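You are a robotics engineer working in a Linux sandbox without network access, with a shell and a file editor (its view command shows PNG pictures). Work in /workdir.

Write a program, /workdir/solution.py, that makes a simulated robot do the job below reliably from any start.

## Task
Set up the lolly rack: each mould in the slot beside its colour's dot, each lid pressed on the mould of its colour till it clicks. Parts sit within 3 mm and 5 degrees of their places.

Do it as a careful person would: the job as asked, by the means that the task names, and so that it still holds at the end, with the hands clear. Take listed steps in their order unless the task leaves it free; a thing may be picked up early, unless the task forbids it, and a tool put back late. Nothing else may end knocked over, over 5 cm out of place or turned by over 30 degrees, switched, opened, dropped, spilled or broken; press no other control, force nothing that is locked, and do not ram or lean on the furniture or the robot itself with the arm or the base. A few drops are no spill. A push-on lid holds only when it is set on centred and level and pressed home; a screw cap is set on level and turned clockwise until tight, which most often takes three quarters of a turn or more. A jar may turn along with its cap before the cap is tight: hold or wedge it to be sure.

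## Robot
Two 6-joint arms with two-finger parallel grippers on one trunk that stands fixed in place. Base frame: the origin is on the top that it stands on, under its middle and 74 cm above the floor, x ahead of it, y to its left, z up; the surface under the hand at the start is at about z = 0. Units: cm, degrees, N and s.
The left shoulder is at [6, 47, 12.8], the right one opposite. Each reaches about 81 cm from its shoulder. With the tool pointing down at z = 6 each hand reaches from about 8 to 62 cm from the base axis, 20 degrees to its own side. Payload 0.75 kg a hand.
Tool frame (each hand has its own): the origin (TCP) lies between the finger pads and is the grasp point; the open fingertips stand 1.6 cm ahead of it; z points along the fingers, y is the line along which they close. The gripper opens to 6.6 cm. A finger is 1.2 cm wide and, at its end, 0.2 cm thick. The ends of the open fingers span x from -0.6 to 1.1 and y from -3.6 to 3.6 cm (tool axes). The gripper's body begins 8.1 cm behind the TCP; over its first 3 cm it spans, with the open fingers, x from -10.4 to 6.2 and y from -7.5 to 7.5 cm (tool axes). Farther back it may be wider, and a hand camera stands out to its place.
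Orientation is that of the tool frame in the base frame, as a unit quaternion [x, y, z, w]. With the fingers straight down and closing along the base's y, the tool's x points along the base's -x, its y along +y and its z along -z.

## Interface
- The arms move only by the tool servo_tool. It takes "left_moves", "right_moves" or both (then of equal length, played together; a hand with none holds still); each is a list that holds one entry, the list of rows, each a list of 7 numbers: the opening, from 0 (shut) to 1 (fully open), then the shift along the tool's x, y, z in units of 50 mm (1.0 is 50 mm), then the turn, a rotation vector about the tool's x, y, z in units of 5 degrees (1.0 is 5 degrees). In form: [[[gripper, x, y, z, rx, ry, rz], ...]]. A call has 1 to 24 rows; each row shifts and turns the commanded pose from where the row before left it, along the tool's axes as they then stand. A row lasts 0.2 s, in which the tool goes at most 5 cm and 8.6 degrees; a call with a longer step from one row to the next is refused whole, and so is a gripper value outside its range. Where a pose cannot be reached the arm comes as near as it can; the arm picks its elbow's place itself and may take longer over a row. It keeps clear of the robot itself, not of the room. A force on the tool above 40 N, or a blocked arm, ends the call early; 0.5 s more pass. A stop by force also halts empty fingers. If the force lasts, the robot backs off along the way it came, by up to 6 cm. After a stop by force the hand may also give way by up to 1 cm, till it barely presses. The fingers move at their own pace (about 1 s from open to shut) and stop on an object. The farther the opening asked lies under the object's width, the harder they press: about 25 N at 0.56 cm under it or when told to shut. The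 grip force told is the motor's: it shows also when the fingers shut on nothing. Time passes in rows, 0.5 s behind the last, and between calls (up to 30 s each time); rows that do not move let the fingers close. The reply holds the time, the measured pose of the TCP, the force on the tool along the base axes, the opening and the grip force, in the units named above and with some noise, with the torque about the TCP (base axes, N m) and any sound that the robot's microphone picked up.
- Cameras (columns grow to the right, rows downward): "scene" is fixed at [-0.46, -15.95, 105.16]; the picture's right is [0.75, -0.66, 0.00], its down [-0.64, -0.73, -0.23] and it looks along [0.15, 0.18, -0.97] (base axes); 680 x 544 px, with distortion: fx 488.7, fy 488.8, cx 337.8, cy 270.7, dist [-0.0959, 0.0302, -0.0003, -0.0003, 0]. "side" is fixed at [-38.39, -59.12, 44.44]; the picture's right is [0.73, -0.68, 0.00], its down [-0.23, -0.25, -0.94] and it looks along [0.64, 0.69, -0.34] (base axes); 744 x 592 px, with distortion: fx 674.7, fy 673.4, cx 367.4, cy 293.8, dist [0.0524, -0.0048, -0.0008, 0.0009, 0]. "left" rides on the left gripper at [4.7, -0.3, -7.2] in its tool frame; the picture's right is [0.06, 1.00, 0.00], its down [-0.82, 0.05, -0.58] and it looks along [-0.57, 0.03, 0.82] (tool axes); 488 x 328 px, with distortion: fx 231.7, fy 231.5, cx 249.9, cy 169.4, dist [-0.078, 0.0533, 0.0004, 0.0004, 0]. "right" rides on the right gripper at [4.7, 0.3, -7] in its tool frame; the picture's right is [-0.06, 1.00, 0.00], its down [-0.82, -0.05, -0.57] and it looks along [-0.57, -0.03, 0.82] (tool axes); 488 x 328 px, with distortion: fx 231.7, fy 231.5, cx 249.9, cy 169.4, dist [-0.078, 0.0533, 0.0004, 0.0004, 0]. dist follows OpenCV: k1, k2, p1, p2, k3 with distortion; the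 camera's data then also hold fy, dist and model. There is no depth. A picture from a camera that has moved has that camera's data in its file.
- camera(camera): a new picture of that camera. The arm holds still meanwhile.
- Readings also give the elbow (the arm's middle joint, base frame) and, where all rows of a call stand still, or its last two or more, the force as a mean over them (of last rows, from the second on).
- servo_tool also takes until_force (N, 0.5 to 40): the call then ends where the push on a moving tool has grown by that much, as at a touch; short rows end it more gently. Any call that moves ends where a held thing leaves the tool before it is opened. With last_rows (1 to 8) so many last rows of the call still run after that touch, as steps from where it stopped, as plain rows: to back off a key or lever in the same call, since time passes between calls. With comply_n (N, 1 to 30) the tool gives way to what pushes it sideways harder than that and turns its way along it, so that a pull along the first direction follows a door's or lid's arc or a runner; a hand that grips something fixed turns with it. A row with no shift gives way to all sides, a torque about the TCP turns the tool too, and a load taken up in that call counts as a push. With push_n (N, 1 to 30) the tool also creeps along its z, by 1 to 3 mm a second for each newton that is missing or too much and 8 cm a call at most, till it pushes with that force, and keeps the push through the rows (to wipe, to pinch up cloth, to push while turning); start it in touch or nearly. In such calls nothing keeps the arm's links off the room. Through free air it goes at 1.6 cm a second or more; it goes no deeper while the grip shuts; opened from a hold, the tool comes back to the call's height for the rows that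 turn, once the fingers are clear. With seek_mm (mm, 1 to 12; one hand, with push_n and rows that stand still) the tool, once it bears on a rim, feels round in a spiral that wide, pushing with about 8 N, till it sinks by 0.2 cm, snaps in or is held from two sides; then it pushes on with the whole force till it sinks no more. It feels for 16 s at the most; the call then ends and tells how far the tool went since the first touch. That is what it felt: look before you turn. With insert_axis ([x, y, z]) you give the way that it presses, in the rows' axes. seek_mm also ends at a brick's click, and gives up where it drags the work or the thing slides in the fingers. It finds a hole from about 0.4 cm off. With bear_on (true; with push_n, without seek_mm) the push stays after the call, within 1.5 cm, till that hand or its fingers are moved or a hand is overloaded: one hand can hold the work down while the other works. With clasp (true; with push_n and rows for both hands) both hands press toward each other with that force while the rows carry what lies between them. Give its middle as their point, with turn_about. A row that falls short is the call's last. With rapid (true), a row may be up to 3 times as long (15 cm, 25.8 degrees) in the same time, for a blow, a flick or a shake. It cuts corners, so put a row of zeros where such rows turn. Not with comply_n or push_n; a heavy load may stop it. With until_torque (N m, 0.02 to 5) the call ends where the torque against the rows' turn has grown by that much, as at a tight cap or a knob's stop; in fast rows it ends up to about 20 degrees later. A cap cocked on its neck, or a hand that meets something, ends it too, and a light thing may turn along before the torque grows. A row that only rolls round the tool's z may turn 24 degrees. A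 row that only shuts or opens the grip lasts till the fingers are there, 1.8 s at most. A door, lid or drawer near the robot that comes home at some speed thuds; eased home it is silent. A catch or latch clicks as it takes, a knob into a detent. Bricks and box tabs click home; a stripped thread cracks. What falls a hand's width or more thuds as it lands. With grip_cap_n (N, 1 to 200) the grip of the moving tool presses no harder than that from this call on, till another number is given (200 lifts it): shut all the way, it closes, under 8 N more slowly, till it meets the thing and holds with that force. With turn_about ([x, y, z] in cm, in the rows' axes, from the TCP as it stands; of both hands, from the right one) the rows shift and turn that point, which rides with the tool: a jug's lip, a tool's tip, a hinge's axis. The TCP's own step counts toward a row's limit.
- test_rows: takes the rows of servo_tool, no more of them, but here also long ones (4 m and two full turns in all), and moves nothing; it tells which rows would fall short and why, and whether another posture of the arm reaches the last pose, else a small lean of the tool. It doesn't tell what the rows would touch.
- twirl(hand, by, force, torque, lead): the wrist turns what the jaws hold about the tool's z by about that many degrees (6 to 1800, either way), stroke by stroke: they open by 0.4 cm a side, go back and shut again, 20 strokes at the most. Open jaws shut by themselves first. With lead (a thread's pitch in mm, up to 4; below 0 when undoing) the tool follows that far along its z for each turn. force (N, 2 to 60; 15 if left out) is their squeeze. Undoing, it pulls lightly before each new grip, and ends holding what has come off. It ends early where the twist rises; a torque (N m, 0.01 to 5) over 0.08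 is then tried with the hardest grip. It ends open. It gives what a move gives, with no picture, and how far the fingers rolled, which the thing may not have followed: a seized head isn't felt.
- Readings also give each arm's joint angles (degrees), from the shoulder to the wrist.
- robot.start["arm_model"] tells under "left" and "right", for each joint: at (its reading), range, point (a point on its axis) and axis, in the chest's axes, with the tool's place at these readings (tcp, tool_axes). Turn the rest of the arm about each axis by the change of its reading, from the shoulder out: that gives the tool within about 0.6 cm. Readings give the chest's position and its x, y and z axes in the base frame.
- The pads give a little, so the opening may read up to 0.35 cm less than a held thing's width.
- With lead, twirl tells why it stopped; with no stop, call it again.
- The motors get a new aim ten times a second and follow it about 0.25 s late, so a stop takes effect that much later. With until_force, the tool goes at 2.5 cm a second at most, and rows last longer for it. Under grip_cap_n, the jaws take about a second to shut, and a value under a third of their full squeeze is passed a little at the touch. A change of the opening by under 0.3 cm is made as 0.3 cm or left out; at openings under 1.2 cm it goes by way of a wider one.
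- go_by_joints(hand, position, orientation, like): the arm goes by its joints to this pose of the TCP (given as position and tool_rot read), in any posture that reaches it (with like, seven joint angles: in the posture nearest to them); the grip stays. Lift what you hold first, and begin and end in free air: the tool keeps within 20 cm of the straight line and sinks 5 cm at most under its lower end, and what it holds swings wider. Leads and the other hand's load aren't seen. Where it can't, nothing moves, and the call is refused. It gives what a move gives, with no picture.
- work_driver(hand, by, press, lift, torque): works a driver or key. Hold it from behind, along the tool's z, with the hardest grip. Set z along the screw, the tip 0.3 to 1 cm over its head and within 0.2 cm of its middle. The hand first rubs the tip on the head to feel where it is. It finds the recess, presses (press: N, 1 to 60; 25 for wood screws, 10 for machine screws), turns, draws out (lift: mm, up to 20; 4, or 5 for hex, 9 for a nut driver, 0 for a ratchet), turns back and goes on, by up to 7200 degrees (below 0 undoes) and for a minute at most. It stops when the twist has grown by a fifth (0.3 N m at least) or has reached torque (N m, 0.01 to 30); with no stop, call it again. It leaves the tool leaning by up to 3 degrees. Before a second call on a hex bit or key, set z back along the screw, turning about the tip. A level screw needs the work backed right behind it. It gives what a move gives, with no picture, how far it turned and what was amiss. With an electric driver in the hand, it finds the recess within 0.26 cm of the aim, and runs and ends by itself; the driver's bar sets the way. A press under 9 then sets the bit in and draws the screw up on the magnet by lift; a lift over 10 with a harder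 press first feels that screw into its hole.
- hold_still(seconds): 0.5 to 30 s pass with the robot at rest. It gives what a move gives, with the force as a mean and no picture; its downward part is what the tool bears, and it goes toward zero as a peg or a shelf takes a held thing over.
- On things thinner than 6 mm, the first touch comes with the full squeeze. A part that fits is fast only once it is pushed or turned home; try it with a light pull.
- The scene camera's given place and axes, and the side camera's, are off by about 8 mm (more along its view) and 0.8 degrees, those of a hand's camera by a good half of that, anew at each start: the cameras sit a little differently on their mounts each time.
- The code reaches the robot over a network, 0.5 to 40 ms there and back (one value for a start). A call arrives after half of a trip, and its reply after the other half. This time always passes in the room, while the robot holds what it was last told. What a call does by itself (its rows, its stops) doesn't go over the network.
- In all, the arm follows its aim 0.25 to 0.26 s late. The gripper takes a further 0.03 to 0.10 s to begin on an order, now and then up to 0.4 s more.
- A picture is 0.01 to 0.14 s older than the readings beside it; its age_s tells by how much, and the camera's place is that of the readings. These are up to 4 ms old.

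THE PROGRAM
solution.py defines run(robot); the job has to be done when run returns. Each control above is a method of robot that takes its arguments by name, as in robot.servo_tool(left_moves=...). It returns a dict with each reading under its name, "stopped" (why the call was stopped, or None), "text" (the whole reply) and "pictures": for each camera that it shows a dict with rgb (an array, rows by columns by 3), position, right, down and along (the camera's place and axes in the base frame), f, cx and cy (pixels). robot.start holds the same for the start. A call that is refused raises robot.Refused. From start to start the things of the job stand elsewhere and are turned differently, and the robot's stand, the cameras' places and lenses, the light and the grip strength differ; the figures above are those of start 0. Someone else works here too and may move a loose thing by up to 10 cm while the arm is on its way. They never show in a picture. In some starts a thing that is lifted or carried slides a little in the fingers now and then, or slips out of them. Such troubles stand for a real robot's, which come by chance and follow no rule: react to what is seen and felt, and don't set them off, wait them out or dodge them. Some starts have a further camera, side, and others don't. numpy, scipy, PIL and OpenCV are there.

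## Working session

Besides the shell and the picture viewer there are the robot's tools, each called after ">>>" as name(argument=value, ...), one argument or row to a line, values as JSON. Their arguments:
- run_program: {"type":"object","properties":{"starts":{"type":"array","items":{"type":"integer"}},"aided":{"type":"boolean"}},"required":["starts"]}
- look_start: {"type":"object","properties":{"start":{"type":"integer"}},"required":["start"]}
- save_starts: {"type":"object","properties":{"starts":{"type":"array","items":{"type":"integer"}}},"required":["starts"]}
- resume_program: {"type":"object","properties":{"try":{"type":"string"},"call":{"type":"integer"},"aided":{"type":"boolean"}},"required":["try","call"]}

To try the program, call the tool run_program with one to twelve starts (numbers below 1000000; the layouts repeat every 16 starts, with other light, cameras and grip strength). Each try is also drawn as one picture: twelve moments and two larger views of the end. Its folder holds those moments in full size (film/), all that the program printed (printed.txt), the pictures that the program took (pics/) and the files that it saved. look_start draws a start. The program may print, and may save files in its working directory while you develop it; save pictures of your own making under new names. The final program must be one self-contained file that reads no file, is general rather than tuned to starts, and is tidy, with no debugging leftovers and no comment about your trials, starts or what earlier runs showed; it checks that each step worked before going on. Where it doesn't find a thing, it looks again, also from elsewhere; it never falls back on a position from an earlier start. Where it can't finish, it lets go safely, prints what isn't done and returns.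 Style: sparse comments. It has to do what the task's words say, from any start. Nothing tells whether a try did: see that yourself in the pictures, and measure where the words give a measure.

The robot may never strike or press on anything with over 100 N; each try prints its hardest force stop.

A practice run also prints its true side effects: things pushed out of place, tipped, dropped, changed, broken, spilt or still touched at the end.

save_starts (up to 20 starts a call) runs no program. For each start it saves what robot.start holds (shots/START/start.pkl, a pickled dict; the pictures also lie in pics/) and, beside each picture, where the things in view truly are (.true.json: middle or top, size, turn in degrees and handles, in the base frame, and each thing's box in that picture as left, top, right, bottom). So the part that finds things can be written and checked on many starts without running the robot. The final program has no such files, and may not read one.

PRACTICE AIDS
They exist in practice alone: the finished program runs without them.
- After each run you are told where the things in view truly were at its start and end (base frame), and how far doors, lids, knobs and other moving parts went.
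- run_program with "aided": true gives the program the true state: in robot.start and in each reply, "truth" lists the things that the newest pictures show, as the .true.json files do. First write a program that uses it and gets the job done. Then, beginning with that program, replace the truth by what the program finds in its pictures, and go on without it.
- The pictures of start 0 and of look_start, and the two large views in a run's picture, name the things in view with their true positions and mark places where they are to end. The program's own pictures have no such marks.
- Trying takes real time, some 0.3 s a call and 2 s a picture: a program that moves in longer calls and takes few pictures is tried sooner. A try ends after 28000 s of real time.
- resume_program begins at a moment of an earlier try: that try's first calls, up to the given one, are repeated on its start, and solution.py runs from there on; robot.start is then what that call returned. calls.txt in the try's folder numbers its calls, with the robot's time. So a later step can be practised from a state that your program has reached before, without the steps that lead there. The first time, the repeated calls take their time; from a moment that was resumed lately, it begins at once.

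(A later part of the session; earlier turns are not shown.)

```bash
cd /workdir; ls; ls src dev runs | head -100; wc -l src/*.py; cat src/geo.py src/shapes.py src/kin.py
```

```text
dev
pics
runs
shots
solution.py
src
src_old
start0
dev:
__pycache__
a.png
b.png
col.py
dv.py
ex.py
f1.py
f2.py
fi1.py
fr1.py
gr1.py
harness.py
ih1.py
ih2.py
ih3.py
ih4.py
ih5.py
ih6.py
ih7.py
ih8.py
ih9.py
k1.py
mont.py
pl1.py
pl2.py
replay.py
rk1.py
rk2.py
rk3.py
scene0.png
scene1.png
scene2.png
scene3.png
se1.py
sh1.py
sh2.py
simple.py
tk.py
truth.py
z1.py

runs:
002_start3
003_start11
004_start3
005_start3
007_start11
008_start3
009_start3
010_start3
011_start3
012_start3
013_start3
014_start0
014_start3

src:
__pycache__
arm.py
calib.py
find.py
geo.py
job.py
kin.py
plan.py
shapes.py
vision.py
world.py
  174 src/arm.py
   72 src/calib.py
  300 src/find.py
  166 src/geo.py
  369 src/job.py
   84 src/kin.py
  218 src/plan.py
  118 src/shapes.py
  259 src/vision.py
   75 src/world.py
 1835 total
"""Sets up the lolly rack: each mould in the slot by its colour's dot, then each lid pressed onto its mould."""

import heapq
import itertools
import math

import cv2
import numpy as np
from scipy.spatial.transform import Rotation

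X, Y, Z = np.eye(3)
HANDS = ("left", "right")
OTHER = {"left": "right", "right": "left"}


class Trouble(Exception):
    """A step did not work out."""


# Poses are 4 x 4 matrices in cm; small changes are six numbers: a shift and a rotation vector.

def norm(v):
    return np.linalg.norm(v, axis=-1)


def unit(v):
    v = np.asarray(v, float)
    return v / np.maximum(norm(v), 1e-12)[..., None]


def rot(vec):
    return cv2.Rodrigues(np.asarray(vec, float).reshape(3, 1))[0]


def rotvec(R):
    return Rotation.from_matrix(R).as_rotvec()


def turn(axis, degrees):
    return rot(unit(axis) * math.radians(degrees))


def between(a, b):
    return np.degrees(np.arccos(np.clip((unit(a) * unit(b)).sum(-1), -1, 1)))


def pose(R=np.eye(3), p=(0, 0, 0)):
    T = np.zeros(np.broadcast_shapes(np.shape(R)[:-2], np.shape(p)[:-1]) + (4, 4))
    T[..., :3, :3], T[..., :3, 3], T[..., 3, 3] = R, p, 1
    return T


def inv(T):
    return pose(T[:3, :3].T, -T[:3, :3].T @ T[:3, 3])


def apply(T, pts):
    return np.asarray(pts, float) @ T[:3, :3].T + T[:3, 3]


def shifted(T, v):
    return pose(T[..., :3, :3], T[..., :3, 3] + v)


def backed(T, distance):
    return shifted(T, -distance * T[..., :3, 2])


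def nudged(T, d):
    """T shifted by d[:3] and turned about its own origin by d[3:], both in the outer frame."""
    return pose(rot(d[3:]) @ T[:3, :3], T[:3, 3] + d[:3])


def offset(A, B):
    """The d with nudged(A, d) == B."""
    return np.concatenate([B[:3, 3] - A[:3, 3], rotvec(B[:3, :3] @ A[:3, :3].T)])


def gap(A, B):
    """Distance in cm and angle in degrees between poses."""
    cosine = ((A[..., :3, :3] * B[..., :3, :3]).sum((-1, -2)) - 1) / 2
    return norm(A[..., :3, 3] - B[..., :3, 3]), np.degrees(np.arccos(np.clip(cosine, -1, 1)))


def line(A, B, count):
    """So many poses from A, which is left out, to B."""
    d = offset(A, B)
    return np.array([nudged(A, d * (i + 1) / count) for i in range(count)])


def flat(x, y, yaw, z=0.0):
    return pose(turn(Z, yaw), (x, y, z))


def yaw_of(T):
    return math.degrees(math.atan2(T[1, 0], T[0, 0]))


def spread(shift, degrees, R=np.eye(3), lever=np.zeros(3)):
    """Covariance of a pose from its deviations along and about the axes R; the lever leads from the pivot to it."""
    both = np.block([[R, np.cross(R.T, lever).T], [0 * R, R]])
    sigma = np.concatenate([np.broadcast_to(shift, 3), np.radians(np.broadcast_to(degrees, 3))])
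    return both @ np.diag(sigma ** 2) @ both.T


def ramp(v, low, high):
    return np.clip((v - low) / (high - low), 0, 1)


def pointing(p, yaw, tilt=0.0, lean=0.0):
    """A tool pose with the fingers down, tipped toward the camera's heading (yaw) and leaned sideways."""
    return pose(turn(Z, yaw) @ turn(Y, -tilt) @ np.diag([-1.0, 1, -1]) @ turn(X, lean), p)


# A box is a pose whose last row holds its half sizes.

def box(x, y, z):
    low, high = np.array([x, y, z], float).T
    B = pose(p=(low + high) / 2)
    B[3, :3] = (high - low) / 2
    return B


def placed(T, boxes):
    T, boxes = np.asarray(T)[..., None, :, :], np.asarray(boxes)
    out = np.empty(T.shape[:-3] + boxes.shape)
    out[..., :3, :], out[..., 3, :] = T[..., :3, :3] @ boxes[:, :3], boxes[:, 3]
    out[..., :3, 3] += T[..., :3, 3]
    return out


def corners(B):
    return apply(B, np.array(list(itertools.product((-1, 1), repeat=3))) * B[3, :3])


def bottom(boxes):
    return (boxes[..., 2, 3] - (np.abs(boxes[..., 2, :3]) * boxes[..., 3, :3]).sum(-1)).min(-1)


def separation(a, b):
    """Lower bounds on the distances between paired boxes, below zero where they overlap."""
    u, v = a[:, :3, :3].transpose(0, 2, 1), b[:, :3, :3].transpose(0, 2, 1)
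    axes = np.concatenate([u, v, unit(np.cross(u[:, :, None], v[:, None]).reshape(-1, 9, 3) + 1e-6)], 1)
    apart = np.abs(axes @ (a[:, :3, 3:] - b[:, :3, 3:]))
    for c in (a, b):
        apart -= np.abs(axes @ c[:, :3, :3]) @ c[:, 3, :3, None]
    return apart.max((1, 2))


def clearance(A, B, most=4.0):
    """The least distance of each set of boxes in A from the boxes B, up to the given most."""
    each = A.reshape(-1, 4, 4)
    local = each[:, :3, 3] @ B[:, :3, :3] - B[:, None, :3, 3] @ B[:, :3, :3]
    j, i = np.nonzero(norm(np.maximum(np.abs(local) - B[:, None, 3, :3], 0)) - norm(each[:, 3, :3]) < most)
    least = np.full(len(each), float(most))
    np.minimum.at(least, i, separation(each[i], B[j]))
    return least.reshape(A.shape[:-2]).min(-1)


def hidden(eye, pts, boxes):
    """Whether a box stands between the eye and each point."""
    start = (eye - boxes[:, None, :3, 3]) @ boxes[:, :3, :3]
    way = (pts - eye) @ boxes[:, :3, :3] + 1e-9
    t0, t1 = (-boxes[:, None, 3, :3] - start) / way, (boxes[:, None, 3, :3] - start) / way
    near, far = np.minimum(t0, t1).max(-1), np.maximum(t0, t1).min(-1)
    return ((near < far) & (near > 0) & (near < 1 - 0.3 / norm(pts - eye))).any(0)
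from geo import *


# Shapes. A mould's origin is the middle of its mouth and a lid's the middle of its plate's underside,
# so the two coincide once the lid is home. The rack's and the holder's origin is the middle of the top.

COLOURS = ("blue", "green", "yellow", "red")
RACK_TOP, HOLDER_TOP = 8.2, 6.8
MOULD_HEIGHT, COLLAR, PLUG, STICK_END, HANDLE_END = 8.8, 1.2, 0.6, 6.1, 4.8
QUADRANTS = ((1, 1), (-1, 1), (-1, -1), (1, -1))
SLOT, SLOT_HALF, DOT, DOT_RADIUS = (4.5, 3.0), (2.35, 1.25), (8.63, 3.0), 0.91
HALF_TURN = flat(0, 0, 180)
WIDEST, PAD = 6.6, 0.3


def ring(hx, hy, z, radius=0.0):
    """Corners of a rounded rectangle, counter-clockwise."""
    steps = np.radians([0, 30, 60, 90] if radius else [0])
    return np.array([(sx * (hx - radius) + radius * math.cos(k * math.pi / 2 + a),
                      sy * (hy - radius) + radius * math.sin(k * math.pi / 2 + a), z)
                     for k, (sx, sy) in enumerate(QUADRANTS) for a in steps])


class Shape:
    """Convex pieces for the outline, boxes around them for clearance, and points spread through them."""

    def __init__(self, name, pieces):
        self.name = name
        self.pieces = [np.vstack(rings) for rings in pieces]
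        self.boxes = np.array([box(*zip(p.min(0), p.max(0))) for p in self.pieces])
        self.vertices = np.vstack(self.pieces)
        self.middle = (self.vertices.min(0) + self.vertices.max(0)) / 2
        grids = [itertools.product(*(np.linspace(-0.7 * h, 0.7 * h, min(7, 1 + round(2 * h))) for h in B[3, :3]))
                 for B in self.boxes]
        self.points = np.vstack([apply(B, list(grid)) for B, grid in zip(self.boxes, grids)])

    def at(self, T):
        return [apply(T, p) for p in self.pieces]

    def apart(self, A, B):
        """How far the shape moves between two poses, at most; a half turn about its axis changes nothing."""
        return min(norm(apply(A, self.vertices) - apply(T, self.vertices)).max() for T in (B, B @ HALF_TURN))


MOULD = Shape("mould", [[ring(2.7, 1.38, 0, 0.65), ring(2.7, 1.38, -COLLAR, 0.65)],
                        [ring(2.3, 1.17, -COLLAR, 0.5), ring(2.05, 1.1, -MOULD_HEIGHT, 0.5)]])
MOUTH, MOULD_FLOOR = ring(2.14, 1.09, 0, 0.5), ring(2.0, 0.97, -8.5, 0.3)
LID = Shape("lid", [[ring(1.0, 0.58, 0.25, 0.28), ring(1.0, 0.58, 4.52, 0.28), ring(0.72, 0.3, HANDLE_END)],
                    [ring(0.56, 0.15, -PLUG), ring(0.56, 0.15, -5.75), ring(0.26, 0.15, -STICK_END)],
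                    [ring(2.87, 1.6, 0, 0.75), ring(2.87, 1.6, 0.48, 0.75)],
                    [ring(1.98, 0.88, 0), ring(1.98, 0.88, -PLUG)]])
RIM = ring(2.68, 1.42, 0.48, 0.6)
RACK = Shape("rack", [[ring(10.5, 6.5, 0), ring(10.5, 6.5, -RACK_TOP)]])
HOLDER = Shape("holder", [[ring(11.8, 4, 0), ring(11.8, 4, -HOLDER_TOP)]])

# The leaflet's origin is the middle of its foot, with x pointing to its back.
BOARD = pose(turn(Y, 35))
PAGE = apply(BOARD, [(0, 21, 0), (0, 21, 29.7), (0, -21, 29.7), (0, -21, 0)])
LEAFLET = Shape("leaflet", [[ring(9.6, 21, 0) + 9.6 * X, ring(0.3, 21, 26.5) + 18.9 * X]])
LEAFLET.boxes = np.vstack([placed(BOARD, [box((0, 3), (-21, 21), (0, 32.4))]), [box((9.5, 19.3), (-21, 21), (0, 13))]])

TABLE = np.array([box((-40, 110), (-150, 150), (-30, 0))])
TRUNK = np.array([box((-5.5, 5.5), (-5.5, 5.5), (0, 5)), box((-25, 4), (-4, 4), (5, 12)),
                  box((-25, 2), (-3, 3), (12, 52)), box((-25, 6), (-11, 11), (52, 75))])
ARM_BASE = np.vstack([placed(flat(0, 0, yaw), [box((-10, 10), (-4.2, 4.2), (0, 1.8))]) for yaw in (0, 45, 90, 135)]
                     + [placed(flat(0, 0, yaw), [box((-6, 6), (-3.5, 3.5), (0, 9))]) for yaw in (0, 60, 120)]
                     + [[box((-4.5, 4.5), (-4.5, 4.5), (9, 18)), box((-22, -6), (-5, 5), (0, 6))]])
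UPPER_ARM, FOREARM = np.array([box((-4, 4), (-3.5, 3.5), (6, 35))]), np.array([box((-5, 5), (-3.5, 3.5), (-4, 27))])
PALM = np.array([box((-2.5, 2.5), (-7.5, 7.5), (-10, -7.3)), box((2.5, 6.2), (-1.2, 1.2), (-9.4, -7.1)),
                 box((-11.7, -3), (-2.5, 2.5), (-13.9, -9.3)), box((-3.6, 3.6), (-3.6, 3.6), (-23.5, -10))])
FINGER = np.array([box((-0.35, 1.0), (0, 0.45), (0.9, 1.6)), box((-0.7, 1.15), (0.05, 0.8), (0.1, 0.9)),
                   box((-1.1, 1.4), (0.15, 1.25), (-1.0, 0.1)), box((-1.65, 1.7), (0.25, 1.85), (-2.5, -1.0)),
                   box((-2.3, 2.1), (0.4, 2.5), (-4.0, -2.5)), box((-2.6, 3.15), (0.5, 2.7), (-7.3, -4.0))])


def gripper(width):
    """The boxes of a hand in its tool frame, the fingers first."""
    finger = placed(pose(p=Y * width / 2), FINGER)
    return np.vstack([finger, placed(np.diag([1.0, -1, 1, 1]), finger), PALM])


class Grasp:
    """A way to hold a part: by its head (collar, handle) or tail (body, stick), with the fingers closing
    in a direction about its axis, and the tool pitched from that axis. T is the tool in the part's frame."""

    def __init__(self, shape, head, yaw, pitch):
        self.head, self.pitch, self.across = head, pitch, yaw % 180 == 90
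        height = {MOULD: (-5.5, -0.6), LID: (-3.9, 2.6)}[shape][head]
        ahead = 0.9 if shape is LID and head and abs(pitch) > 45 else 0.7 if shape is MOULD and head else 0.4
        self.T = pointing(height * Z, yaw, pitch) @ pose(p=(-PAD, 0, -ahead))
        self.width = 2 * shape.boxes[0 if head else 1][3, 0 if self.across else 1]
        self.opening = min(WIDEST, max(self.width + 1.4, 2.0))
        self.way_in = np.array([backed(self.T, distance) for distance in (0, 1.5, 3.5)])
        self.sweep = placed(self.way_in, gripper(self.opening))
        others = np.delete(shape.boxes, 0 if head else 1, 0)
        self.fits = min(clearance(placed(self.T, gripper(self.width)), others), clearance(self.sweep, shape.boxes).min()) > 0.2


HEAD_PITCHES = (0, 7, 14, 21, 28, 36, 45, 60, 75, 90, 105)
TAIL_PITCHES = (60, 75, 90, 105, 120, 140, 160, 180)
GRASPS = {shape: [g for head, pitches in ((True, HEAD_PITCHES), (False, TAIL_PITCHES)) for yaw in (0, 90, 180, 270)
                  for pitch in sorted({*pitches, *(-p for p in pitches if p < 180)})
                  if (g := Grasp(shape, head, yaw, pitch)).fits] for shape in (MOULD, LID)}


def resting(shape, R, floor=0.0):
    return pose(R, Z * (floor - (shape.vertices @ R[2]).min()))


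# The poses in which a part may come to rest, but for place and heading; each with its support and likelihood.
RESTS = {MOULD: [(resting(MOULD, np.eye(3)), None, 1.0), (pose(p=Z * (RACK_TOP + COLLAR)), RACK, 1.0),
                 (resting(MOULD, turn(X, 180)), None, 0.85)]
         + [(resting(MOULD, R, floor), support, 0.9) for R in (turn(X, 87.3), turn(Y, 85.1))
            for floor, support in ((0, None), (RACK_TOP, RACK))],
         LID: [(resting(LID, turn(X, 103)), None, 1.0), (pose(p=Z * (HOLDER_TOP + PLUG)), HOLDER, 1.0),
               (pose(p=Z * (RACK_TOP + COLLAR)), RACK, 0.95), (resting(LID, turn(X, 76)), None, 0.85),
               (resting(LID, turn(Y, 114)), None, 0.85), (resting(LID, turn(X, 103), RACK_TOP), RACK, 0.85),
               (resting(LID, turn(X, 103), HOLDER_TOP), HOLDER, 0.85)]}
from shapes import *


def tool_pose(reply, hand):
    return pose(Rotation.from_quat(reply[hand + "_tool_rot"]).as_matrix(), reply[hand + "_position"])


class Kinematics:
    """A six-joint arm with a spherical wrist. Joints, in degrees: heading, upper arm from the upright,
    elbow, forearm roll, wrist bend, tool spin. Only elbow-up postures with a bent wrist are used."""

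    def __init__(self, start, hand):
        model, chest = start["arm_model"][hand], pose(np.array(start["chest axes"]).T, start["chest position"])
        at, limits = np.array(model["at"]), np.array(model["range"])
        points = apply(chest, model["point"])
        self.shoulder, elbow, wrist = points[1], points[3], points[5]
        self.upper, self.fore = norm(elbow - self.shoulder), norm(wrist - elbow)
        self.hand = norm(apply(chest, model["tcp"]) - wrist)
        out = np.cross(chest[:3, :3] @ model["axis"][1], Z)
        upper, fore = (math.degrees(math.atan2(v @ out, v[2])) for v in (elbow - self.shoulder, wrist - elbow))
        self.limits = np.array([(-135, 135), limits[1] + upper - at[1], (8, limits[3][1] + fore - upper - at[3]),
                                (-140, 140), (14, limits[5][1]), limits[6]], float)
        self.base = placed(pose(p=self.shoulder * (1, 1, 0)), ARM_BASE)

    @staticmethod
    def link(heading, lean):
        """The axes of a link: under it, to its side and along it."""
        out = np.cos(heading) * X + np.sin(heading) * Y
        return (out * np.cos(lean) - Z * np.sin(lean), np.cos(heading) * Y - np.sin(heading) * X,
                out * np.sin(lean) + Z * np.cos(lean))

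    def frames(self, q):
        """The poses of the upper arm, the forearm and the tool, and the axis of the wrist's bend."""
        heading, upper, bow, roll, bend, spin = np.moveaxis(np.radians(q), -1, 0)[..., None]
        first = pose(np.stack(self.link(heading, upper), -1), self.shoulder)
        under, side, along = self.link(heading, upper + bow)
        elbow = self.shoulder + self.upper * first[..., :3, 2]
        pin = side * np.cos(roll) - under * np.sin(roll)
        toward = under * np.cos(roll) + side * np.sin(roll)
        z = along * np.cos(bend) + toward * np.sin(bend)
        across = toward * np.cos(bend) - along * np.sin(bend)
        axes = np.stack([across * np.cos(spin) + pin * np.sin(spin), pin * np.cos(spin) - across * np.sin(spin), z], -1)
        return (first, pose(np.stack([under, side, along], -1), elbow),
                pose(axes, elbow + self.fore * along + self.hand * z), pin)

    def forward(self, q):
        return self.frames(q)[2]

    def levers(self, q, point, force):
        """The torque about each joint of a force at a point of the tool."""
        first, second, T, pin = self.frames(q)
        wrist = T[:3, 3] - self.hand * T[:3, 2]
        origins = np.array([self.shoulder, self.shoulder, second[:3, 3], wrist, wrist, wrist])
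        axes = np.array([Z, first[:3, 1], first[:3, 1], second[:3, 2], pin, T[:3, 2]])
        return (np.cross(apply(T, point) - origins, force) * axes).sum(1)

    def load(self, q):
        """The lever of the hand's weight about each joint, in units of 40 cm."""
        return self.levers(q, -8 * Z, -Z) / 40

    def joints(self, T):
        """The posture for a tool pose, whatever the limits; stretched out where the pose is too far."""
        z = T[..., :3, 2]
        w = T[..., :3, 3] - self.hand * z - self.shoulder
        d = np.clip(norm(w), 1.0, self.upper + self.fore - 1e-6)
        heading, slope = np.arctan2(w[..., 1], w[..., 0]), np.arctan2(norm(w[..., :2]), w[..., 2])
        upper = slope - np.arccos((self.upper ** 2 + d * d - self.fore ** 2) / (2 * self.upper * d))
        fore = slope + np.arccos((self.fore ** 2 + d * d - self.upper ** 2) / (2 * self.fore * d))
        under, side, along = self.link(heading[..., None], fore[..., None])
        roll = np.arctan2((z * side).sum(-1), (z * under).sum(-1))
        pin = side * np.cos(roll)[..., None] - under * np.sin(roll)[..., None]
        spin = np.arctan2((pin * T[..., :3, 0]).sum(-1), (pin * T[..., :3, 1]).sum(-1))
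        return np.degrees(np.stack([heading, upper, fore - upper, roll, np.radians(between(z, along)), spin], -1))

    def room(self, q):
        """Degrees left to the nearest limit; a wrist that nears the shoulder's axis counts as one."""
        out = self.upper * np.sin(np.radians(q[..., 1])) + self.fore * np.sin(np.radians(q[..., 1] + q[..., 2]))
        return np.minimum(np.minimum(q - self.limits[:, 0], self.limits[:, 1] - q).min(-1), 3 * (out - 6))

    def strain(self, T):
        """A cost for poses near the limits, infinite for those too near."""
        q = self.joints(T)
        room = self.room(q)
        return np.where(room > 6, 2 * ramp(room, 22, 6) ** 2 + (q[..., 3] / 120) ** 2 + (q[..., 5] / 220) ** 2, np.inf)
```

```bash
cd /workdir; cat src/vision.py src/calib.py
```

```text
from kin import *


# Pictures and the fitting of shapes to them.

TINTS = {"red": (0, 11, 17, 0.30, 0.50), "yellow": (47, 9, 13, 0.36, 0.56), "green": (132, 24, 36, 0.18, 0.36),
         "blue": (222, 14, 24, 0.25, 0.45), "wood": (27, 8, 12, 0.2, 0.32)}


def sample(image, uv, outside=None):
    uv = np.asarray(uv, np.float32)
    border = {"borderMode": cv2.BORDER_REPLICATE} if outside is None else {"borderValue": outside}
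    if uv.ndim == 2:
        return sample(image, uv[None], outside)[0] if len(uv) else np.zeros(0)
    return cv2.remap(image, uv[..., 0], uv[..., 1], cv2.INTER_LINEAR, **border)


def fill(mask, outlines, grow=0):
    """Paints the convex hulls of sets of pixels."""
    for uv in outlines:
        hull = cv2.convexHull(np.rint(np.clip(uv, -3000, 3000) * 4).astype(np.int32))
        cv2.fillConvexPoly(mask, hull, 1, shift=2)
        if grow:
            cv2.polylines(mask, [hull], True, 1, 2 * grow, shift=2)
    return mask


class View:
    """A white-balanced picture with its camera's lens and pose, and the boxes that may block the sight."""

    def __init__(self, name, data):
        self.name = name
        rgb = np.asarray(data["rgb"])[:, :, :3].astype(np.float32)
        self.size = np.array(rgb.shape[1::-1])
        some = rgb[::4, ::4].reshape(-1, 3)
        grey = some[(some.max(1) > 45) & (some.max(1) < 245) & (np.ptp(some, axis=1) < 0.3 * some.max(1))]
        if len(grey) > 200:
            rgb /= np.median(grey / grey.mean(1, keepdims=True), axis=0) ** np.float32(0.7)
        self.rgb = rgb
        self.hue, self.saturation, self.value = cv2.split(cv2.cvtColor(cv2.GaussianBlur(rgb, (0, 0), 0.6), cv2.COLOR_RGB2HSV))
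        self.light, self.white = np.log(self.value + 5), np.log(rgb.min(2) + 60)
        self.tints = {}
        self.f = np.array([data["f"], data.get("fy", data["f"])], float)
        self.c = np.array([data["cx"], data["cy"]], float)
        self.dist = np.array(data.get("dist", np.zeros(5)), float)
        u, _, vt = np.linalg.svd(np.array([data["right"], data["down"], data["along"]], float).T)
        self.T = self.given = pose(u @ vt, data["position"])
        self.blockers, self.glare = TABLE, False

    @property
    def eye(self):
        return self.T[:3, 3]

    def tint(self, colour, faint=False):
        """How surely each pixel has that colour, from 0 to 1; with faint, a pale sheen of it counts too."""
        if colour not in self.tints:
            hue, near, far, pale, full = TINTS[colour]
            alike = ramp(np.abs((self.hue - hue + 180) % 360 - 180), far, near)
            sure = alike * ramp(self.saturation, pale, full) * ramp(self.saturation * self.value, 6, 13)
            self.tints[colour] = sure, 0.6 * sure + 0.4 * alike * ramp(self.saturation * self.value / (self.value + 15), 0.02, 0.16)
        return self.tints[colour][faint]

    def local(self, pts):
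        return (pts - self.eye) @ self.T[:3, :3]

    def scale(self, point):
        """Pixels per cm there."""
        return self.f[0] / max(self.local(point)[2], 3)

    def project(self, pts):
        cam = self.local(pts)
        n = cam[..., :2] / np.maximum(cam[..., 2:], 0.3)
        x, y = n[..., 0], n[..., 1]
        k1, k2, p1, p2, k3 = self.dist
        r2 = np.minimum(x * x + y * y, 1.9)
        bent = n * (1 + r2 * (k1 + r2 * (k2 + r2 * k3)))[..., None]
        bent[..., 0] += 2 * p1 * x * y + p2 * (r2 + 2 * x * x)
        bent[..., 1] += 2 * p2 * x * y + p1 * (r2 + 2 * y * y)
        return bent * self.f + self.c

    def ray(self, uv):
        K = np.array([[self.f[0], 0, self.c[0]], [0, self.f[1], self.c[1]], [0, 0, 1]])
        return unit(self.T[:3, :3] @ np.append(cv2.undistortPoints(np.array([[uv]], float), K, self.dist), 1))

    def on_plane(self, uv, z):
        d = self.ray(uv)
        return self.eye + d * (z - self.eye[2]) / min(d[2], -1e-3)

    def within(self, uv, border=3):
        return ((uv > border) & (uv < self.size - 1 - border)).all(-1)

    def shows(self, pts):
        return self.within(self.project(pts)) & (self.local(pts)[:, 2] > 1) & ~hidden(self.eye, pts, self.blockers)

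    def mask(self, pieces, grow=0):
        ahead = [p for p in pieces if self.local(p)[:, 2].max() > 0.5]
        return fill(np.zeros(self.size[::-1], np.uint8), [self.project(p) for p in ahead], grow) > 0


def along_loop(view, loop, spacing):
    """Points along a closed line in space, their pixels and outward normals in the picture."""
    uv = view.project(loop)
    step = np.roll(uv, -1, 0) - uv
    length = np.minimum(norm(step), 600) + 1e-9
    ends = np.cumsum(length)
    s = np.arange(spacing / 2, ends[-1], spacing)
    i = np.searchsorted(ends, s)
    t = 1 - (ends[i] - s) / length[i]
    far = np.maximum(view.local(loop)[:, 2], 0.3)
    t = t * far[i] / (t * far[i] + (1 - t) * np.roll(far, -1)[i])
    pts = loop[i] + t[:, None] * (np.roll(loop, -1, 0) - loop)[i]
    sense = np.sign(np.sum(uv[:, 0] * step[:, 1] - uv[:, 1] * step[:, 0]))
    return pts, view.project(pts), sense * unit(step[i, ::-1] * (1, -1))


def inside(polygon, uv):
    edge, to = np.roll(polygon, -1, 0) - polygon, uv[:, None] - polygon
    side = edge[:, 0] * to[..., 1] - edge[:, 1] * to[..., 0]
    return (side >= 0).all(1) | (side <= 0).all(1)


def hull_of(view, piece):
    return piece[cv2.convexHull(view.project(piece).astype(np.float32), returnPoints=False)[:, 0]]


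def outline(view, pieces, spacing):
    """Points on the silhouette of a union of convex pieces."""
    loops = [hull_of(view, p) for p in pieces]
    hulls = [view.project(loop) for loop in loops]
    found = []
    for k, loop in enumerate(loops):
        pts, uv, normals = along_loop(view, loop, spacing)
        keep = np.ones(len(pts), bool)
        for hull in hulls[:k] + hulls[k + 1:]:
            keep &= ~inside(hull, uv + 2 * normals)
        found.append((pts[keep], uv[keep], normals[keep]))
    return [np.vstack(column) for column in zip(*found)]


def find_edges(view, image, pts, uv, normals, reach, least):
    """Looks along each normal for where the image falls. Gives the points that have such an edge, the normals,
    the edges' distances in pixels, their weights, and how many points were looked at."""
    keep = view.shows(pts) & view.within(uv, reach / 2 + 3)
    pts, uv, normals = pts[keep], uv[keep], normals[keep]
    if not len(pts):
        return pts, normals, np.zeros(0), np.zeros(0), 0
    t = np.arange(-reach - 3, reach + 3.1, 0.5)
    across = uv[:, None] + t[None, :, None] * normals[:, None]
    total = np.cumsum(sample(image, across), axis=1)
    k = np.arange(6, len(t) - 6)
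    fall = (total[:, k - 1] - total[:, k - 5] - total[:, k + 4] + total[:, k]) / 4
    best = np.argmax(fall * (1 - 0.35 * np.abs(t[k]) / reach), axis=1)
    rows = np.arange(len(pts))
    strength, best = fall[rows, best], best + 6
    near = sample(view.rgb, across)[rows[:, None], best[:, None] + np.arange(-5, 6)]
    change = near[:, 0] + near[:, 1] - near[:, -1] - near[:, -2]
    slope = np.maximum(np.einsum("ijk,ik->ij", near[:, :-2] - near[:, 2:], change), 0) ** 2
    distance = t[best] + slope @ np.arange(-2, 2.1, 0.5) / (slope.sum(1) + 1e-6)
    good = strength > least
    return pts[good], normals[good], distance[good], np.minimum(strength[good] / (2.5 * least), 1), len(pts)


def rack_lines(view, T):
    """The rack top's edges with the normals pointing away from the white."""
    spacing = np.clip(0.5 * view.scale(T[:3, 3]), 2.5, 8)
    pts, uv, normals = along_loop(view, apply(T, ring(10.5, 6.5, 0)), spacing)
    side = ((view.project(pts - RACK_TOP * T[:3, 2]) - uv) * normals).sum(1)
    keep = (side < 0) | (side > 12)  # a side wall seen as a thin strip blurs the edge
    found = [(pts[keep], uv[keep], normals[keep])]
    for sx, sy in QUADRANTS:
        for loop, (x, y), share in ((ring(*SLOT_HALF, 0), SLOT, 1.0), (ring(DOT_RADIUS, DOT_RADIUS, 0, DOT_RADIUS), DOT, 0.5)):
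            pts, uv, normals = along_loop(view, apply(T, loop + (sx * x, sy * y, 0)), spacing * share)
            found.append((pts, uv, -normals))
    return [np.vstack(column) for column in zip(*found)]


def creases(view, shape, T, spacing, reach):
    """The lines within a part seen from above, with the normals pointing to their dark side."""
    pts, uv, normals = along_loop(view, apply(T, MOUTH if shape is MOULD else RIM), spacing)
    if shape is MOULD:
        inner, at, way = along_loop(view, apply(T, MOULD_FLOOR), spacing)
        keep, also, way = slice(None), inside(view.project(apply(T, MOUTH)), at + (reach + 2) * way), -way
    else:
        handle = hull_of(view, shape.at(T)[0])
        inner, at, way = along_loop(view, handle, spacing / 1.5)
        keep = ~inside(view.project(handle), uv)
        also = inside(view.project(apply(T, RIM)), at + (reach + 2) * way) & ((inner - T[:3, 3]) @ T[:3, 2] < 1.2)
    return [np.vstack([a[keep], b[also]]) for a, b in ((pts, inner), (uv, at), (-normals, way))]


def edges_of(view, shape, colour, T, reach):
    if shape is RACK:
        return find_edges(view, view.white, *rack_lines(view, T), reach, 0.05)
    if shape is LEAFLET:
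        return find_edges(view, view.white, *along_loop(view, apply(T, PAGE), 6), reach, 0.15)
    spacing = np.clip((0.6 if shape is HOLDER else 0.25) * view.scale(T[:3, 3]), 2, 8 if shape is HOLDER else 5)
    pts, uv, normals = outline(view, shape.at(T), spacing)
    if shape is HOLDER or spacing < 2.5 or between(T[:3, 2], view.eye - T[:3, 3]) > 60:
        return find_edges(view, view.tint(colour, reach <= 5), pts, uv, normals, reach, 0.1)
    # Sides seen at a grazing angle mirror what lies beyond them.
    height = (pts - T[:3, 3]) @ T[:3, 2] - (0 if shape is MOULD else 0.48)
    keep = (height > -0.05) | (between(T[:3, 2], view.eye - pts) > 28) | ((height < -2) & (not view.glare))
    found = [find_edges(view, view.tint(colour, reach <= 5), pts[keep], uv[keep], normals[keep], reach, 0.1)]
    if reach <= 8:
        found.append(find_edges(view, view.light, *creases(view, shape, T, spacing, reach), reach, 0.1 if shape is MOULD else 0.06))
    return [np.concatenate(column) for column in list(zip(*found))[:4]] + [sum(f[4] for f in found)]


class Fit:
    """Moves the pose T till the edges of its shape lie on those in the pictures. Holds the pose, what the
    pictures alone tell about it, and how many of its edges were found."""

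    def __init__(self, views, shape, colour, T, prior, reaches=(10, 7, 5, 3, 2, 2), expected=None):
        expected, pull = T if expected is None else expected, np.linalg.inv(prior)
        for reach in reaches:
            rows, misses, weights, looked = [], [], [], 0
            for view in views:
                pts, normals, distance, weight, count = edges_of(view, shape, colour, T, reach)
                uv = view.project(pts)
                slope = np.stack([((view.project(pts + 0.01 * e) - uv) * normals).sum(1) / 0.01 for e in (X, Y, Z)], 1)
                rows.append(np.hstack([slope, np.cross(pts - T[:3, 3], slope)]))
                misses.append(distance)
                weights.append(weight * min(1.0, 40 / max(len(pts), 1)))
                looked += count
            J, miss, weight = np.vstack(rows), np.concatenate(misses), np.concatenate(weights)
            step, back = np.zeros(6), offset(T, expected)
            for scale in (reach, reach / 2, reach / 4, reach / 4):
                w = weight / (1 + ((miss - J @ step) / scale) ** 2) / 0.5 ** 2
                self.information = J.T @ (J * w[:, None])
                step = np.linalg.solve(self.information + pull, J.T @ (w * miss) + pull @ back)
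            T = nudged(T, step)
        self.T, self.matched = T, int((np.abs(miss - J @ step) < 1.0).sum())
        self.share = self.matched / max(looked, 1)


def slid(view, shape, colour, T, most):
    """T moved across the view, by up to so many cm, to where its lines best meet edges."""
    if shape is RACK:
        (pts, uv, normals), image, cap = rack_lines(view, T), view.white, 0.4
    else:
        (pts, uv, normals), image, cap = outline(view, shape.at(T), 3.0), view.tint(colour), 1.0
    scale = view.scale(T[:3, 3])
    pixels = min(most * scale, 70)
    stride = max(1.5, pixels / 14)
    steps = np.arange(-pixels, pixels + 0.1, stride)
    shifts = np.stack(np.meshgrid(steps, steps), -1).reshape(-1, 2)
    keep = np.flatnonzero(view.shows(pts))
    keep = keep[::1 + len(keep) // 160]
    if len(keep) < 8:
        return T
    at, n = uv[keep] + shifts[:, None], normals[keep] * max(2.0, stride)
    score = (np.clip(sample(image, at - n) - sample(image, at + n), -cap / 2, cap) * view.within(at)).sum(1)
    return shifted(T, view.T[:3, :2] @ shifts[np.argmax(score * (1 - 0.15 * norm(shifts) / pixels))] / scale)


def reaches(view, T, within):
    """How far to look for edges in the rounds of a fit, in pixels, when the pose is known to within so many cm."""
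    first = np.clip(within * view.scale(T[:3, 3]), 3, 16)
    return [int(r) for r in np.geomspace(first, 2, 6).round()]
from vision import *


class Calibration:
    """A Kalman filter over what the readings leave out: each arm's joint offsets and sag, each camera's
    mount, and the place of the rack, which serves as the target."""

    JOINTS = np.radians([0.6, 1.0, 1.2, 2.2, 2.5, 2.2, 1.0, 1.0, 0.8])
    MOUNT = np.r_[[0.3] * 3, np.radians([0.3] * 3)]
    SCENE = np.r_[0.6, 0.6, 1.0, np.radians([0.6] * 3)]
    FIRST = {"left": 0, "right": 15, "scene": 30}
    TARGET = slice(36, 39)

    def __init__(self, start):
        self.arms = {h: Kinematics(start, h) for h in HANDS}
        self.mounts = {h: inv(tool_pose(start, h)) @ View(h, start["pictures"][h]).given for h in HANDS}
        self.x = np.zeros(39)
        self.P = np.diag(np.r_[self.JOINTS, self.MOUNT, self.JOINTS, self.MOUNT, self.SCENE, 1, 1, 1] ** 2)

    def rack(self, x=None):
        x, y, yaw = (self.x if x is None else x)[self.TARGET]
        return flat(x, y, math.degrees(yaw), RACK_TOP)

    def set_rack(self, T, within):
        self.x[self.TARGET] = T[0, 3], T[1, 3], math.radians(yaw_of(T))
        self.P[self.TARGET, :] = self.P[:, self.TARGET] = 0
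        self.P[self.TARGET, self.TARGET] = np.diag([within, within, within / 15]) ** 2

    def let_rack_drift(self, by):
        self.P[self.TARGET, self.TARGET] += np.diag([by, by, by / 10]) ** 2

    def slack(self, hand, q, x):
        """True less read joint angles."""
        own = x[self.FIRST[hand]:][:9]
        return np.degrees(own[:6] + self.arms[hand].load(q) * (0, own[6], own[7], own[8], own[8], 0))

    def true(self, hand, read, x=None):
        q = self.arms[hand].joints(read)
        return self.arms[hand].forward(q + self.slack(hand, q, self.x if x is None else x))

    def reading(self, hand, q):
        """The joint readings at which the arm truly has the posture q."""
        return q - self.slack(hand, q, self.x)

    def mount(self, hand, x=None):
        return nudged(self.mounts[hand], (self.x if x is None else x)[self.FIRST[hand] + 9:][:6])

    def camera(self, view, x=None):
        x = self.x if x is None else x
        if view.name == "scene":
            return nudged(view.given, x[30:36])
        return self.true(view.name, view.given @ inv(self.mounts[view.name]), x) @ self.mount(view.name, x)

    def expect(self, view):
        """Where the rack should appear in the view, the slopes of that pose, and its covariance."""
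        def predict(x):
            return view.T @ inv(self.camera(view, x)) @ self.rack(x)
        H, now, first = np.zeros((6, len(self.x))), predict(self.x), self.FIRST[view.name]
        for i in [*range(first, first + (6 if view.name == "scene" else 15)), 36, 37, 38]:
            H[:, i] = offset(now, predict(self.x + 1e-4 * np.eye(len(self.x))[i])) / 1e-4
        return now, H, H @ self.P @ H.T

    def see_rack(self, view, found):
        """Takes in a fit of the rack, unless it is too far from what is believed."""
        expected, H, S = self.expect(view)
        S = S + np.linalg.inv(found.information + np.linalg.inv(spread(5, 20))) + spread(0.1, 0.2)
        miss = offset(expected, found.T)
        if miss @ np.linalg.solve(S, miss) > 30:
            return False
        K = self.P @ H.T @ np.linalg.inv(S)
        self.x, self.P = self.x + K @ miss, self.P - K @ S @ K.T
        return True
```

```bash
cd /workdir; cat src/arm.py src/world.py
```

```text
from calib import *


class Link:
    """Calls the robot and keeps its latest readings."""

    def __init__(self, robot):
        self.robot = robot
        self.note(robot.start)

    def note(self, reply):
        self.reply, self.tools = reply, {h: tool_pose(reply, h) for h in HANDS}

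    def call(self, name, **arguments):
        try:
            reply = getattr(self.robot, name)(**arguments)
        except self.robot.Refused as refusal:
            raise Trouble("%s was refused: %s" % (name, refusal)) from None
        if name != "camera":
            self.note(reply)
        return reply


class Arm:
    """Moves one arm in terms of its true posture, making up for the sag and the friction of its joints."""

    GIVE = np.array([0.15, 0.17, 0.15, 0.45, 0.48, 0.5]) / 100  # degrees for each N cm on a joint
    SCATTER = np.array([0.05, 0.16, 0.12, 0.07, 0.07, 0.07])  # degrees by which a nudged joint misses

    def __init__(self, link, calibration, hand):
        self.link, self.calibration, self.hand = link, calibration, hand
        self.kin = calibration.arms[hand]
        self.command, self.synced = link.tools[hand], False
        self.opening = self.width
        self.part = self.grasp = self.grip = None
        self.heard, self.calibrated = "", False
        # For each joint, command less reading = lag . (direction, direction * load, load, 1).
        self.lag = np.array([(0.2, 0, 0, 0), (0.5, 0.55, -1.1, 0), (0.35, 0.15, -0.4, 0),
                             (0.25, 0, 0, 0), (0.33, 0, 0, 0), (0.35, 0, 0, 0)], float)
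        self.doubt = np.array([np.diag([0.15, s, 2 * s, 0.15]) ** 2 for s in (0.01, 0.2, 0.15, 0.2, 0.2, 0.01)])

    @property
    def reply(self):
        return self.link.reply

    @property
    def width(self):
        return self.reply[self.hand + "_grip_width"]

    @property
    def force(self):
        return np.array(self.reply.get(self.hand + "_mean force", self.reply[self.hand + "_ft_force"]))

    @property
    def T(self):
        return self.calibration.true(self.hand, self.link.tools[self.hand])

    @property
    def q(self):
        return self.kin.joints(self.T)

    def terms(self, q, direction):
        load = self.kin.load(q)
        return np.stack([direction, direction * np.abs(load), load, np.ones(6)], 1)

    def aim(self, q, direction=np.zeros(6), more=0.0):
        """The commanded pose that brings the arm to the true posture q, its joints turning in these directions."""
        q = self.calibration.reading(self.hand, q)
        return self.kin.forward(q + (self.lag * self.terms(q, direction)).sum(1) + more)

    def learn(self, command, direction, moved):
        read = self.kin.joints(self.link.tools[self.hand])
        terms, seen = self.terms(read, direction), self.kin.joints(command) - read
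        for j in np.flatnonzero(moved & (np.abs(seen) < 4)):
            gain = self.doubt[j] @ terms[j] / (terms[j] @ self.doubt[j] @ terms[j] + 0.2 ** 2)
            self.lag[j] += gain * (seen[j] - self.lag[j] @ terms[j])
            self.doubt[j] -= 0.9 * np.outer(gain, terms[j] @ self.doubt[j])

    def play(self, poses):
        """Sends commanded poses as rows."""
        steps = [self.command]
        for T in poses:
            far, turned = gap(steps[-1], T)
            steps += list(line(steps[-1], T, max(1, math.ceil(max(far / 4.8, turned / 8.3)))))
        for first in range(1, len(steps), 24):
            rows = []
            for T in steps[first:first + 24]:
                step = inv(self.command) @ T
                rows.append([min(1.0, max(0.0, self.opening / WIDEST)), *map(float, step[:3, 3] / 5),
                             *map(float, np.degrees(rotvec(step[:3, :3])) / 5)])
                self.command = T
            self.link.call("servo_tool", **{self.hand + "_moves": [rows]})
            self.heard += "".join(row for row in self.reply["text"].splitlines() if row.startswith("heard"))
            if self.reply["stopped"]:
                self.command, self.synced = self.aim(self.q), False
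                raise Trouble("the %s arm was stopped: %s" % (self.hand, self.reply["stopped"]))

    def sync(self):
        """After a stop the robot's own command is unknown; an absolute move to where the hand is restores it."""
        if self.synced:
            return
        T = self.aim(self.q)
        try:
            self.link.call("go_by_joints", hand=self.hand, position=T[:3, 3].tolist(), like=self.reply[self.hand + "_joint angles"],
                           orientation=Rotation.from_matrix(T[:3, :3]).as_quat().tolist())
        except Trouble:
            return
        self.command, self.synced = T, not self.reply["stopped"]

    def follow(self, path, pace=3.5, halt=True):
        """Goes through true postures, straight in the joints between them, by at most pace cm a row."""
        points, directions, last = [], [], self.q
        for q in path:
            far, turned = gap(self.kin.forward(last), self.kin.forward(q))
            count = max(1, math.ceil(max(far / pace, turned / (2 * pace), np.abs(q - last).max() / (2 * pace + 1))))
            rest = halt and q is not path[-1]
            points += [last + (q - last) * (i + 1) / count for i in range(count)] + [q] * rest
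            directions += [np.clip((q - last) / count / 0.12, -1, 1)] * (count + rest)
            last = q
        commands = [self.aim(q, d) for q, d in zip(points, directions)]
        self.play(commands + [commands[-1], commands[-1], self.aim(last)])
        if self.synced and len(points) > 4:
            steady = np.abs(np.sum(directions[-4:], 0)) > 3.9
            self.learn(commands[-1], directions[-1], steady & (np.abs(points[-1] - points[-5]) > 1.5))

    def straight(self, T, pace=1.0):
        far, turned = gap(self.T, T)
        path = self.kin.joints(line(self.T, T, max(1, math.ceil(max(far / pace, turned / (3 * pace))))))
        if self.kin.room(path).min() < -1 or np.abs(np.diff([self.q, *path], axis=0)).max() > 40:
            raise Trouble("the %s arm cannot go straight there" % self.hand)
        self.follow(list(path), 2 * pace, halt=False)

    def settle(self, T, within, point=np.zeros(3), along=Z):
        """Nudges as few joints as will do till that point of the tool is where T puts it.
        A miss along the given direction counts less."""
        tip, weights, more = pose(p=point), np.eye(6) / math.radians(12 * within), np.zeros((3, 6))
        weights[:3, :3] = (np.eye(3) - 0.75 * np.outer(along, along)) / within
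        for _ in range(7):
            q, now = self.q, self.T @ tip
            miss = weights @ offset(now, T @ tip)
            slopes = weights @ np.array([offset(now, self.kin.forward(q + 0.1 * e) @ tip) / 0.1 for e in np.eye(6)]).T
            risk = (norm(slopes.T) * self.SCATTER) ** 2 / 2
            steps = [np.linalg.lstsq(slopes * used, miss, rcond=None)[0] * used for used in itertools.product((0, 1), repeat=6)]
            step = min(steps, key=lambda s: norm(slopes @ s - miss) ** 2 + risk @ (s != 0) + 0.3 * s @ s)
            if norm(miss) < 1 or not step.any():
                return
            way = np.sign(step).astype(int)
            pulse = self.aim(q + step, way, more[way, range(6)])
            self.play([pulse, pulse, pulse, self.aim(q + step)])
            more[way, range(6)] += np.clip(0.8 * (q + step - self.q), -0.4, 0.4) * np.abs(way)

    def lean(self, T, point, newtons):
        """Holds the tool at T while that point of it pushes down with about this force."""
        q = self.kin.joints(T)
        bent = self.GIVE * self.kin.levers(q, point, -newtons * Z)
        self.play([self.aim(q, more=bent)] * 4)

    def set_jaws(self, opening):
        if abs(opening - self.opening) > 0.15:
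            self.opening = opening
            self.play([self.command])
        return self.width

    def hold(self, part, grip):
        """Notes that the part sits at this pose in the tool frame, and which grasp is nearest to that."""
        def unlike(grasp):
            far, turned = gap(grasp.T, inv(grip))
            return far + turned / 10
        self.part, self.grip, self.grasp, part.arm = part, grip, min(GRASPS[part.shape], key=unlike), self

    def let_go(self):
        if self.part.arm is self:
            self.part.arm = None
        self.part = self.grasp = self.grip = None
from arm import *


class Thing:
    def __init__(self, shape, colour=None):
        self.shape, self.colour = shape, colour
        self.T = self.arm = None
        self.home = False
        self.setbacks = self.unseen = self.misses = 0

    def __str__(self):
        return "%s %s" % (self.colour, self.shape.name)

    @property
    def middle(self):
        return apply(self.T, self.shape.middle)

    @property
    def boxes(self):
        return placed(self.T, self.shape.boxes)


class World:
    """Where the arms and the things are believed to be."""

    def __init__(self, robot):
        self.link, self.calibration = Link(robot), Calibration(robot.start)
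        self.arms = {h: Arm(self.link, self.calibration, h) for h in HANDS}
        self.rack, self.holder, self.leaflet = Thing(RACK), Thing(HOLDER, "wood"), Thing(LEAFLET)
        self.moulds, self.lids = ({c: Thing(shape, c) for c in COLOURS} for shape in (MOULD, LID))
        self.parts = [*self.moulds.values(), *self.lids.values()]
        self.dots = {}

    def seat(self, colour, rack=None):
        sx, sy = self.dots[colour]
        return (self.rack.T if rack is None else rack) @ pose(p=(sx * SLOT[0], sy * SLOT[1], COLLAR))

    def twin(self, part):
        return (self.lids if part.shape is MOULD else self.moulds)[part.colour]

    def things(self):
        """All whose place is known; what is held or home moves with its hand or the rack."""
        for part in self.parts:
            if part.arm:
                part.T = part.arm.T @ part.arm.grip
            elif part.home:
                part.T = self.seat(part.colour)
        return [t for t in (self.rack, self.holder, self.leaflet, *self.parts) if t.T is not None]

    def hand_boxes(self, arm, without=()):
        """The boxes of a hand and its load, in the tool frame."""
        if arm.part and arm.part not in without:
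            return np.vstack([gripper(arm.width), placed(arm.grip, arm.part.shape.boxes)])
        return gripper(arm.width)

    def arm_boxes(self, arm, q, hand):
        upper, fore, tool, _ = arm.kin.frames(q)
        return np.concatenate([placed(upper, UPPER_ARM), placed(fore, FOREARM), placed(tool, hand)], -3)

    def boxes(self, without=(), arms=()):
        """What stands about, and these arms as they are now."""
        return np.vstack([TABLE, TRUNK, *(t.boxes for t in self.things() if t not in without and not t.arm),
                          *(self.arm_boxes(arm, arm.q, self.hand_boxes(arm, without)) for arm in arms)])

    def gauge(self, arm, hand, around, most=4.0):
        """A function that tells how far the arm, with these boxes for its hand, keeps clear in given postures."""
        bases = np.vstack([a.kin.base for a in self.arms.values()])

        def free(q):
            boxes = self.arm_boxes(arm, q, hand)
            least = np.minimum(clearance(boxes, around, most), clearance(boxes[..., 2:, :, :], bases, most))
            camera = boxes[..., 2 + 2 * len(FINGER) + 2, :, :].reshape(-1, 4, 4)
            own = [separation(camera, boxes[..., k, :, :].reshape(-1, 4, 4)).reshape(least.shape) for k in (0, 1)]
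            return np.minimum(least, 2 * np.minimum(*own))
        return free
```

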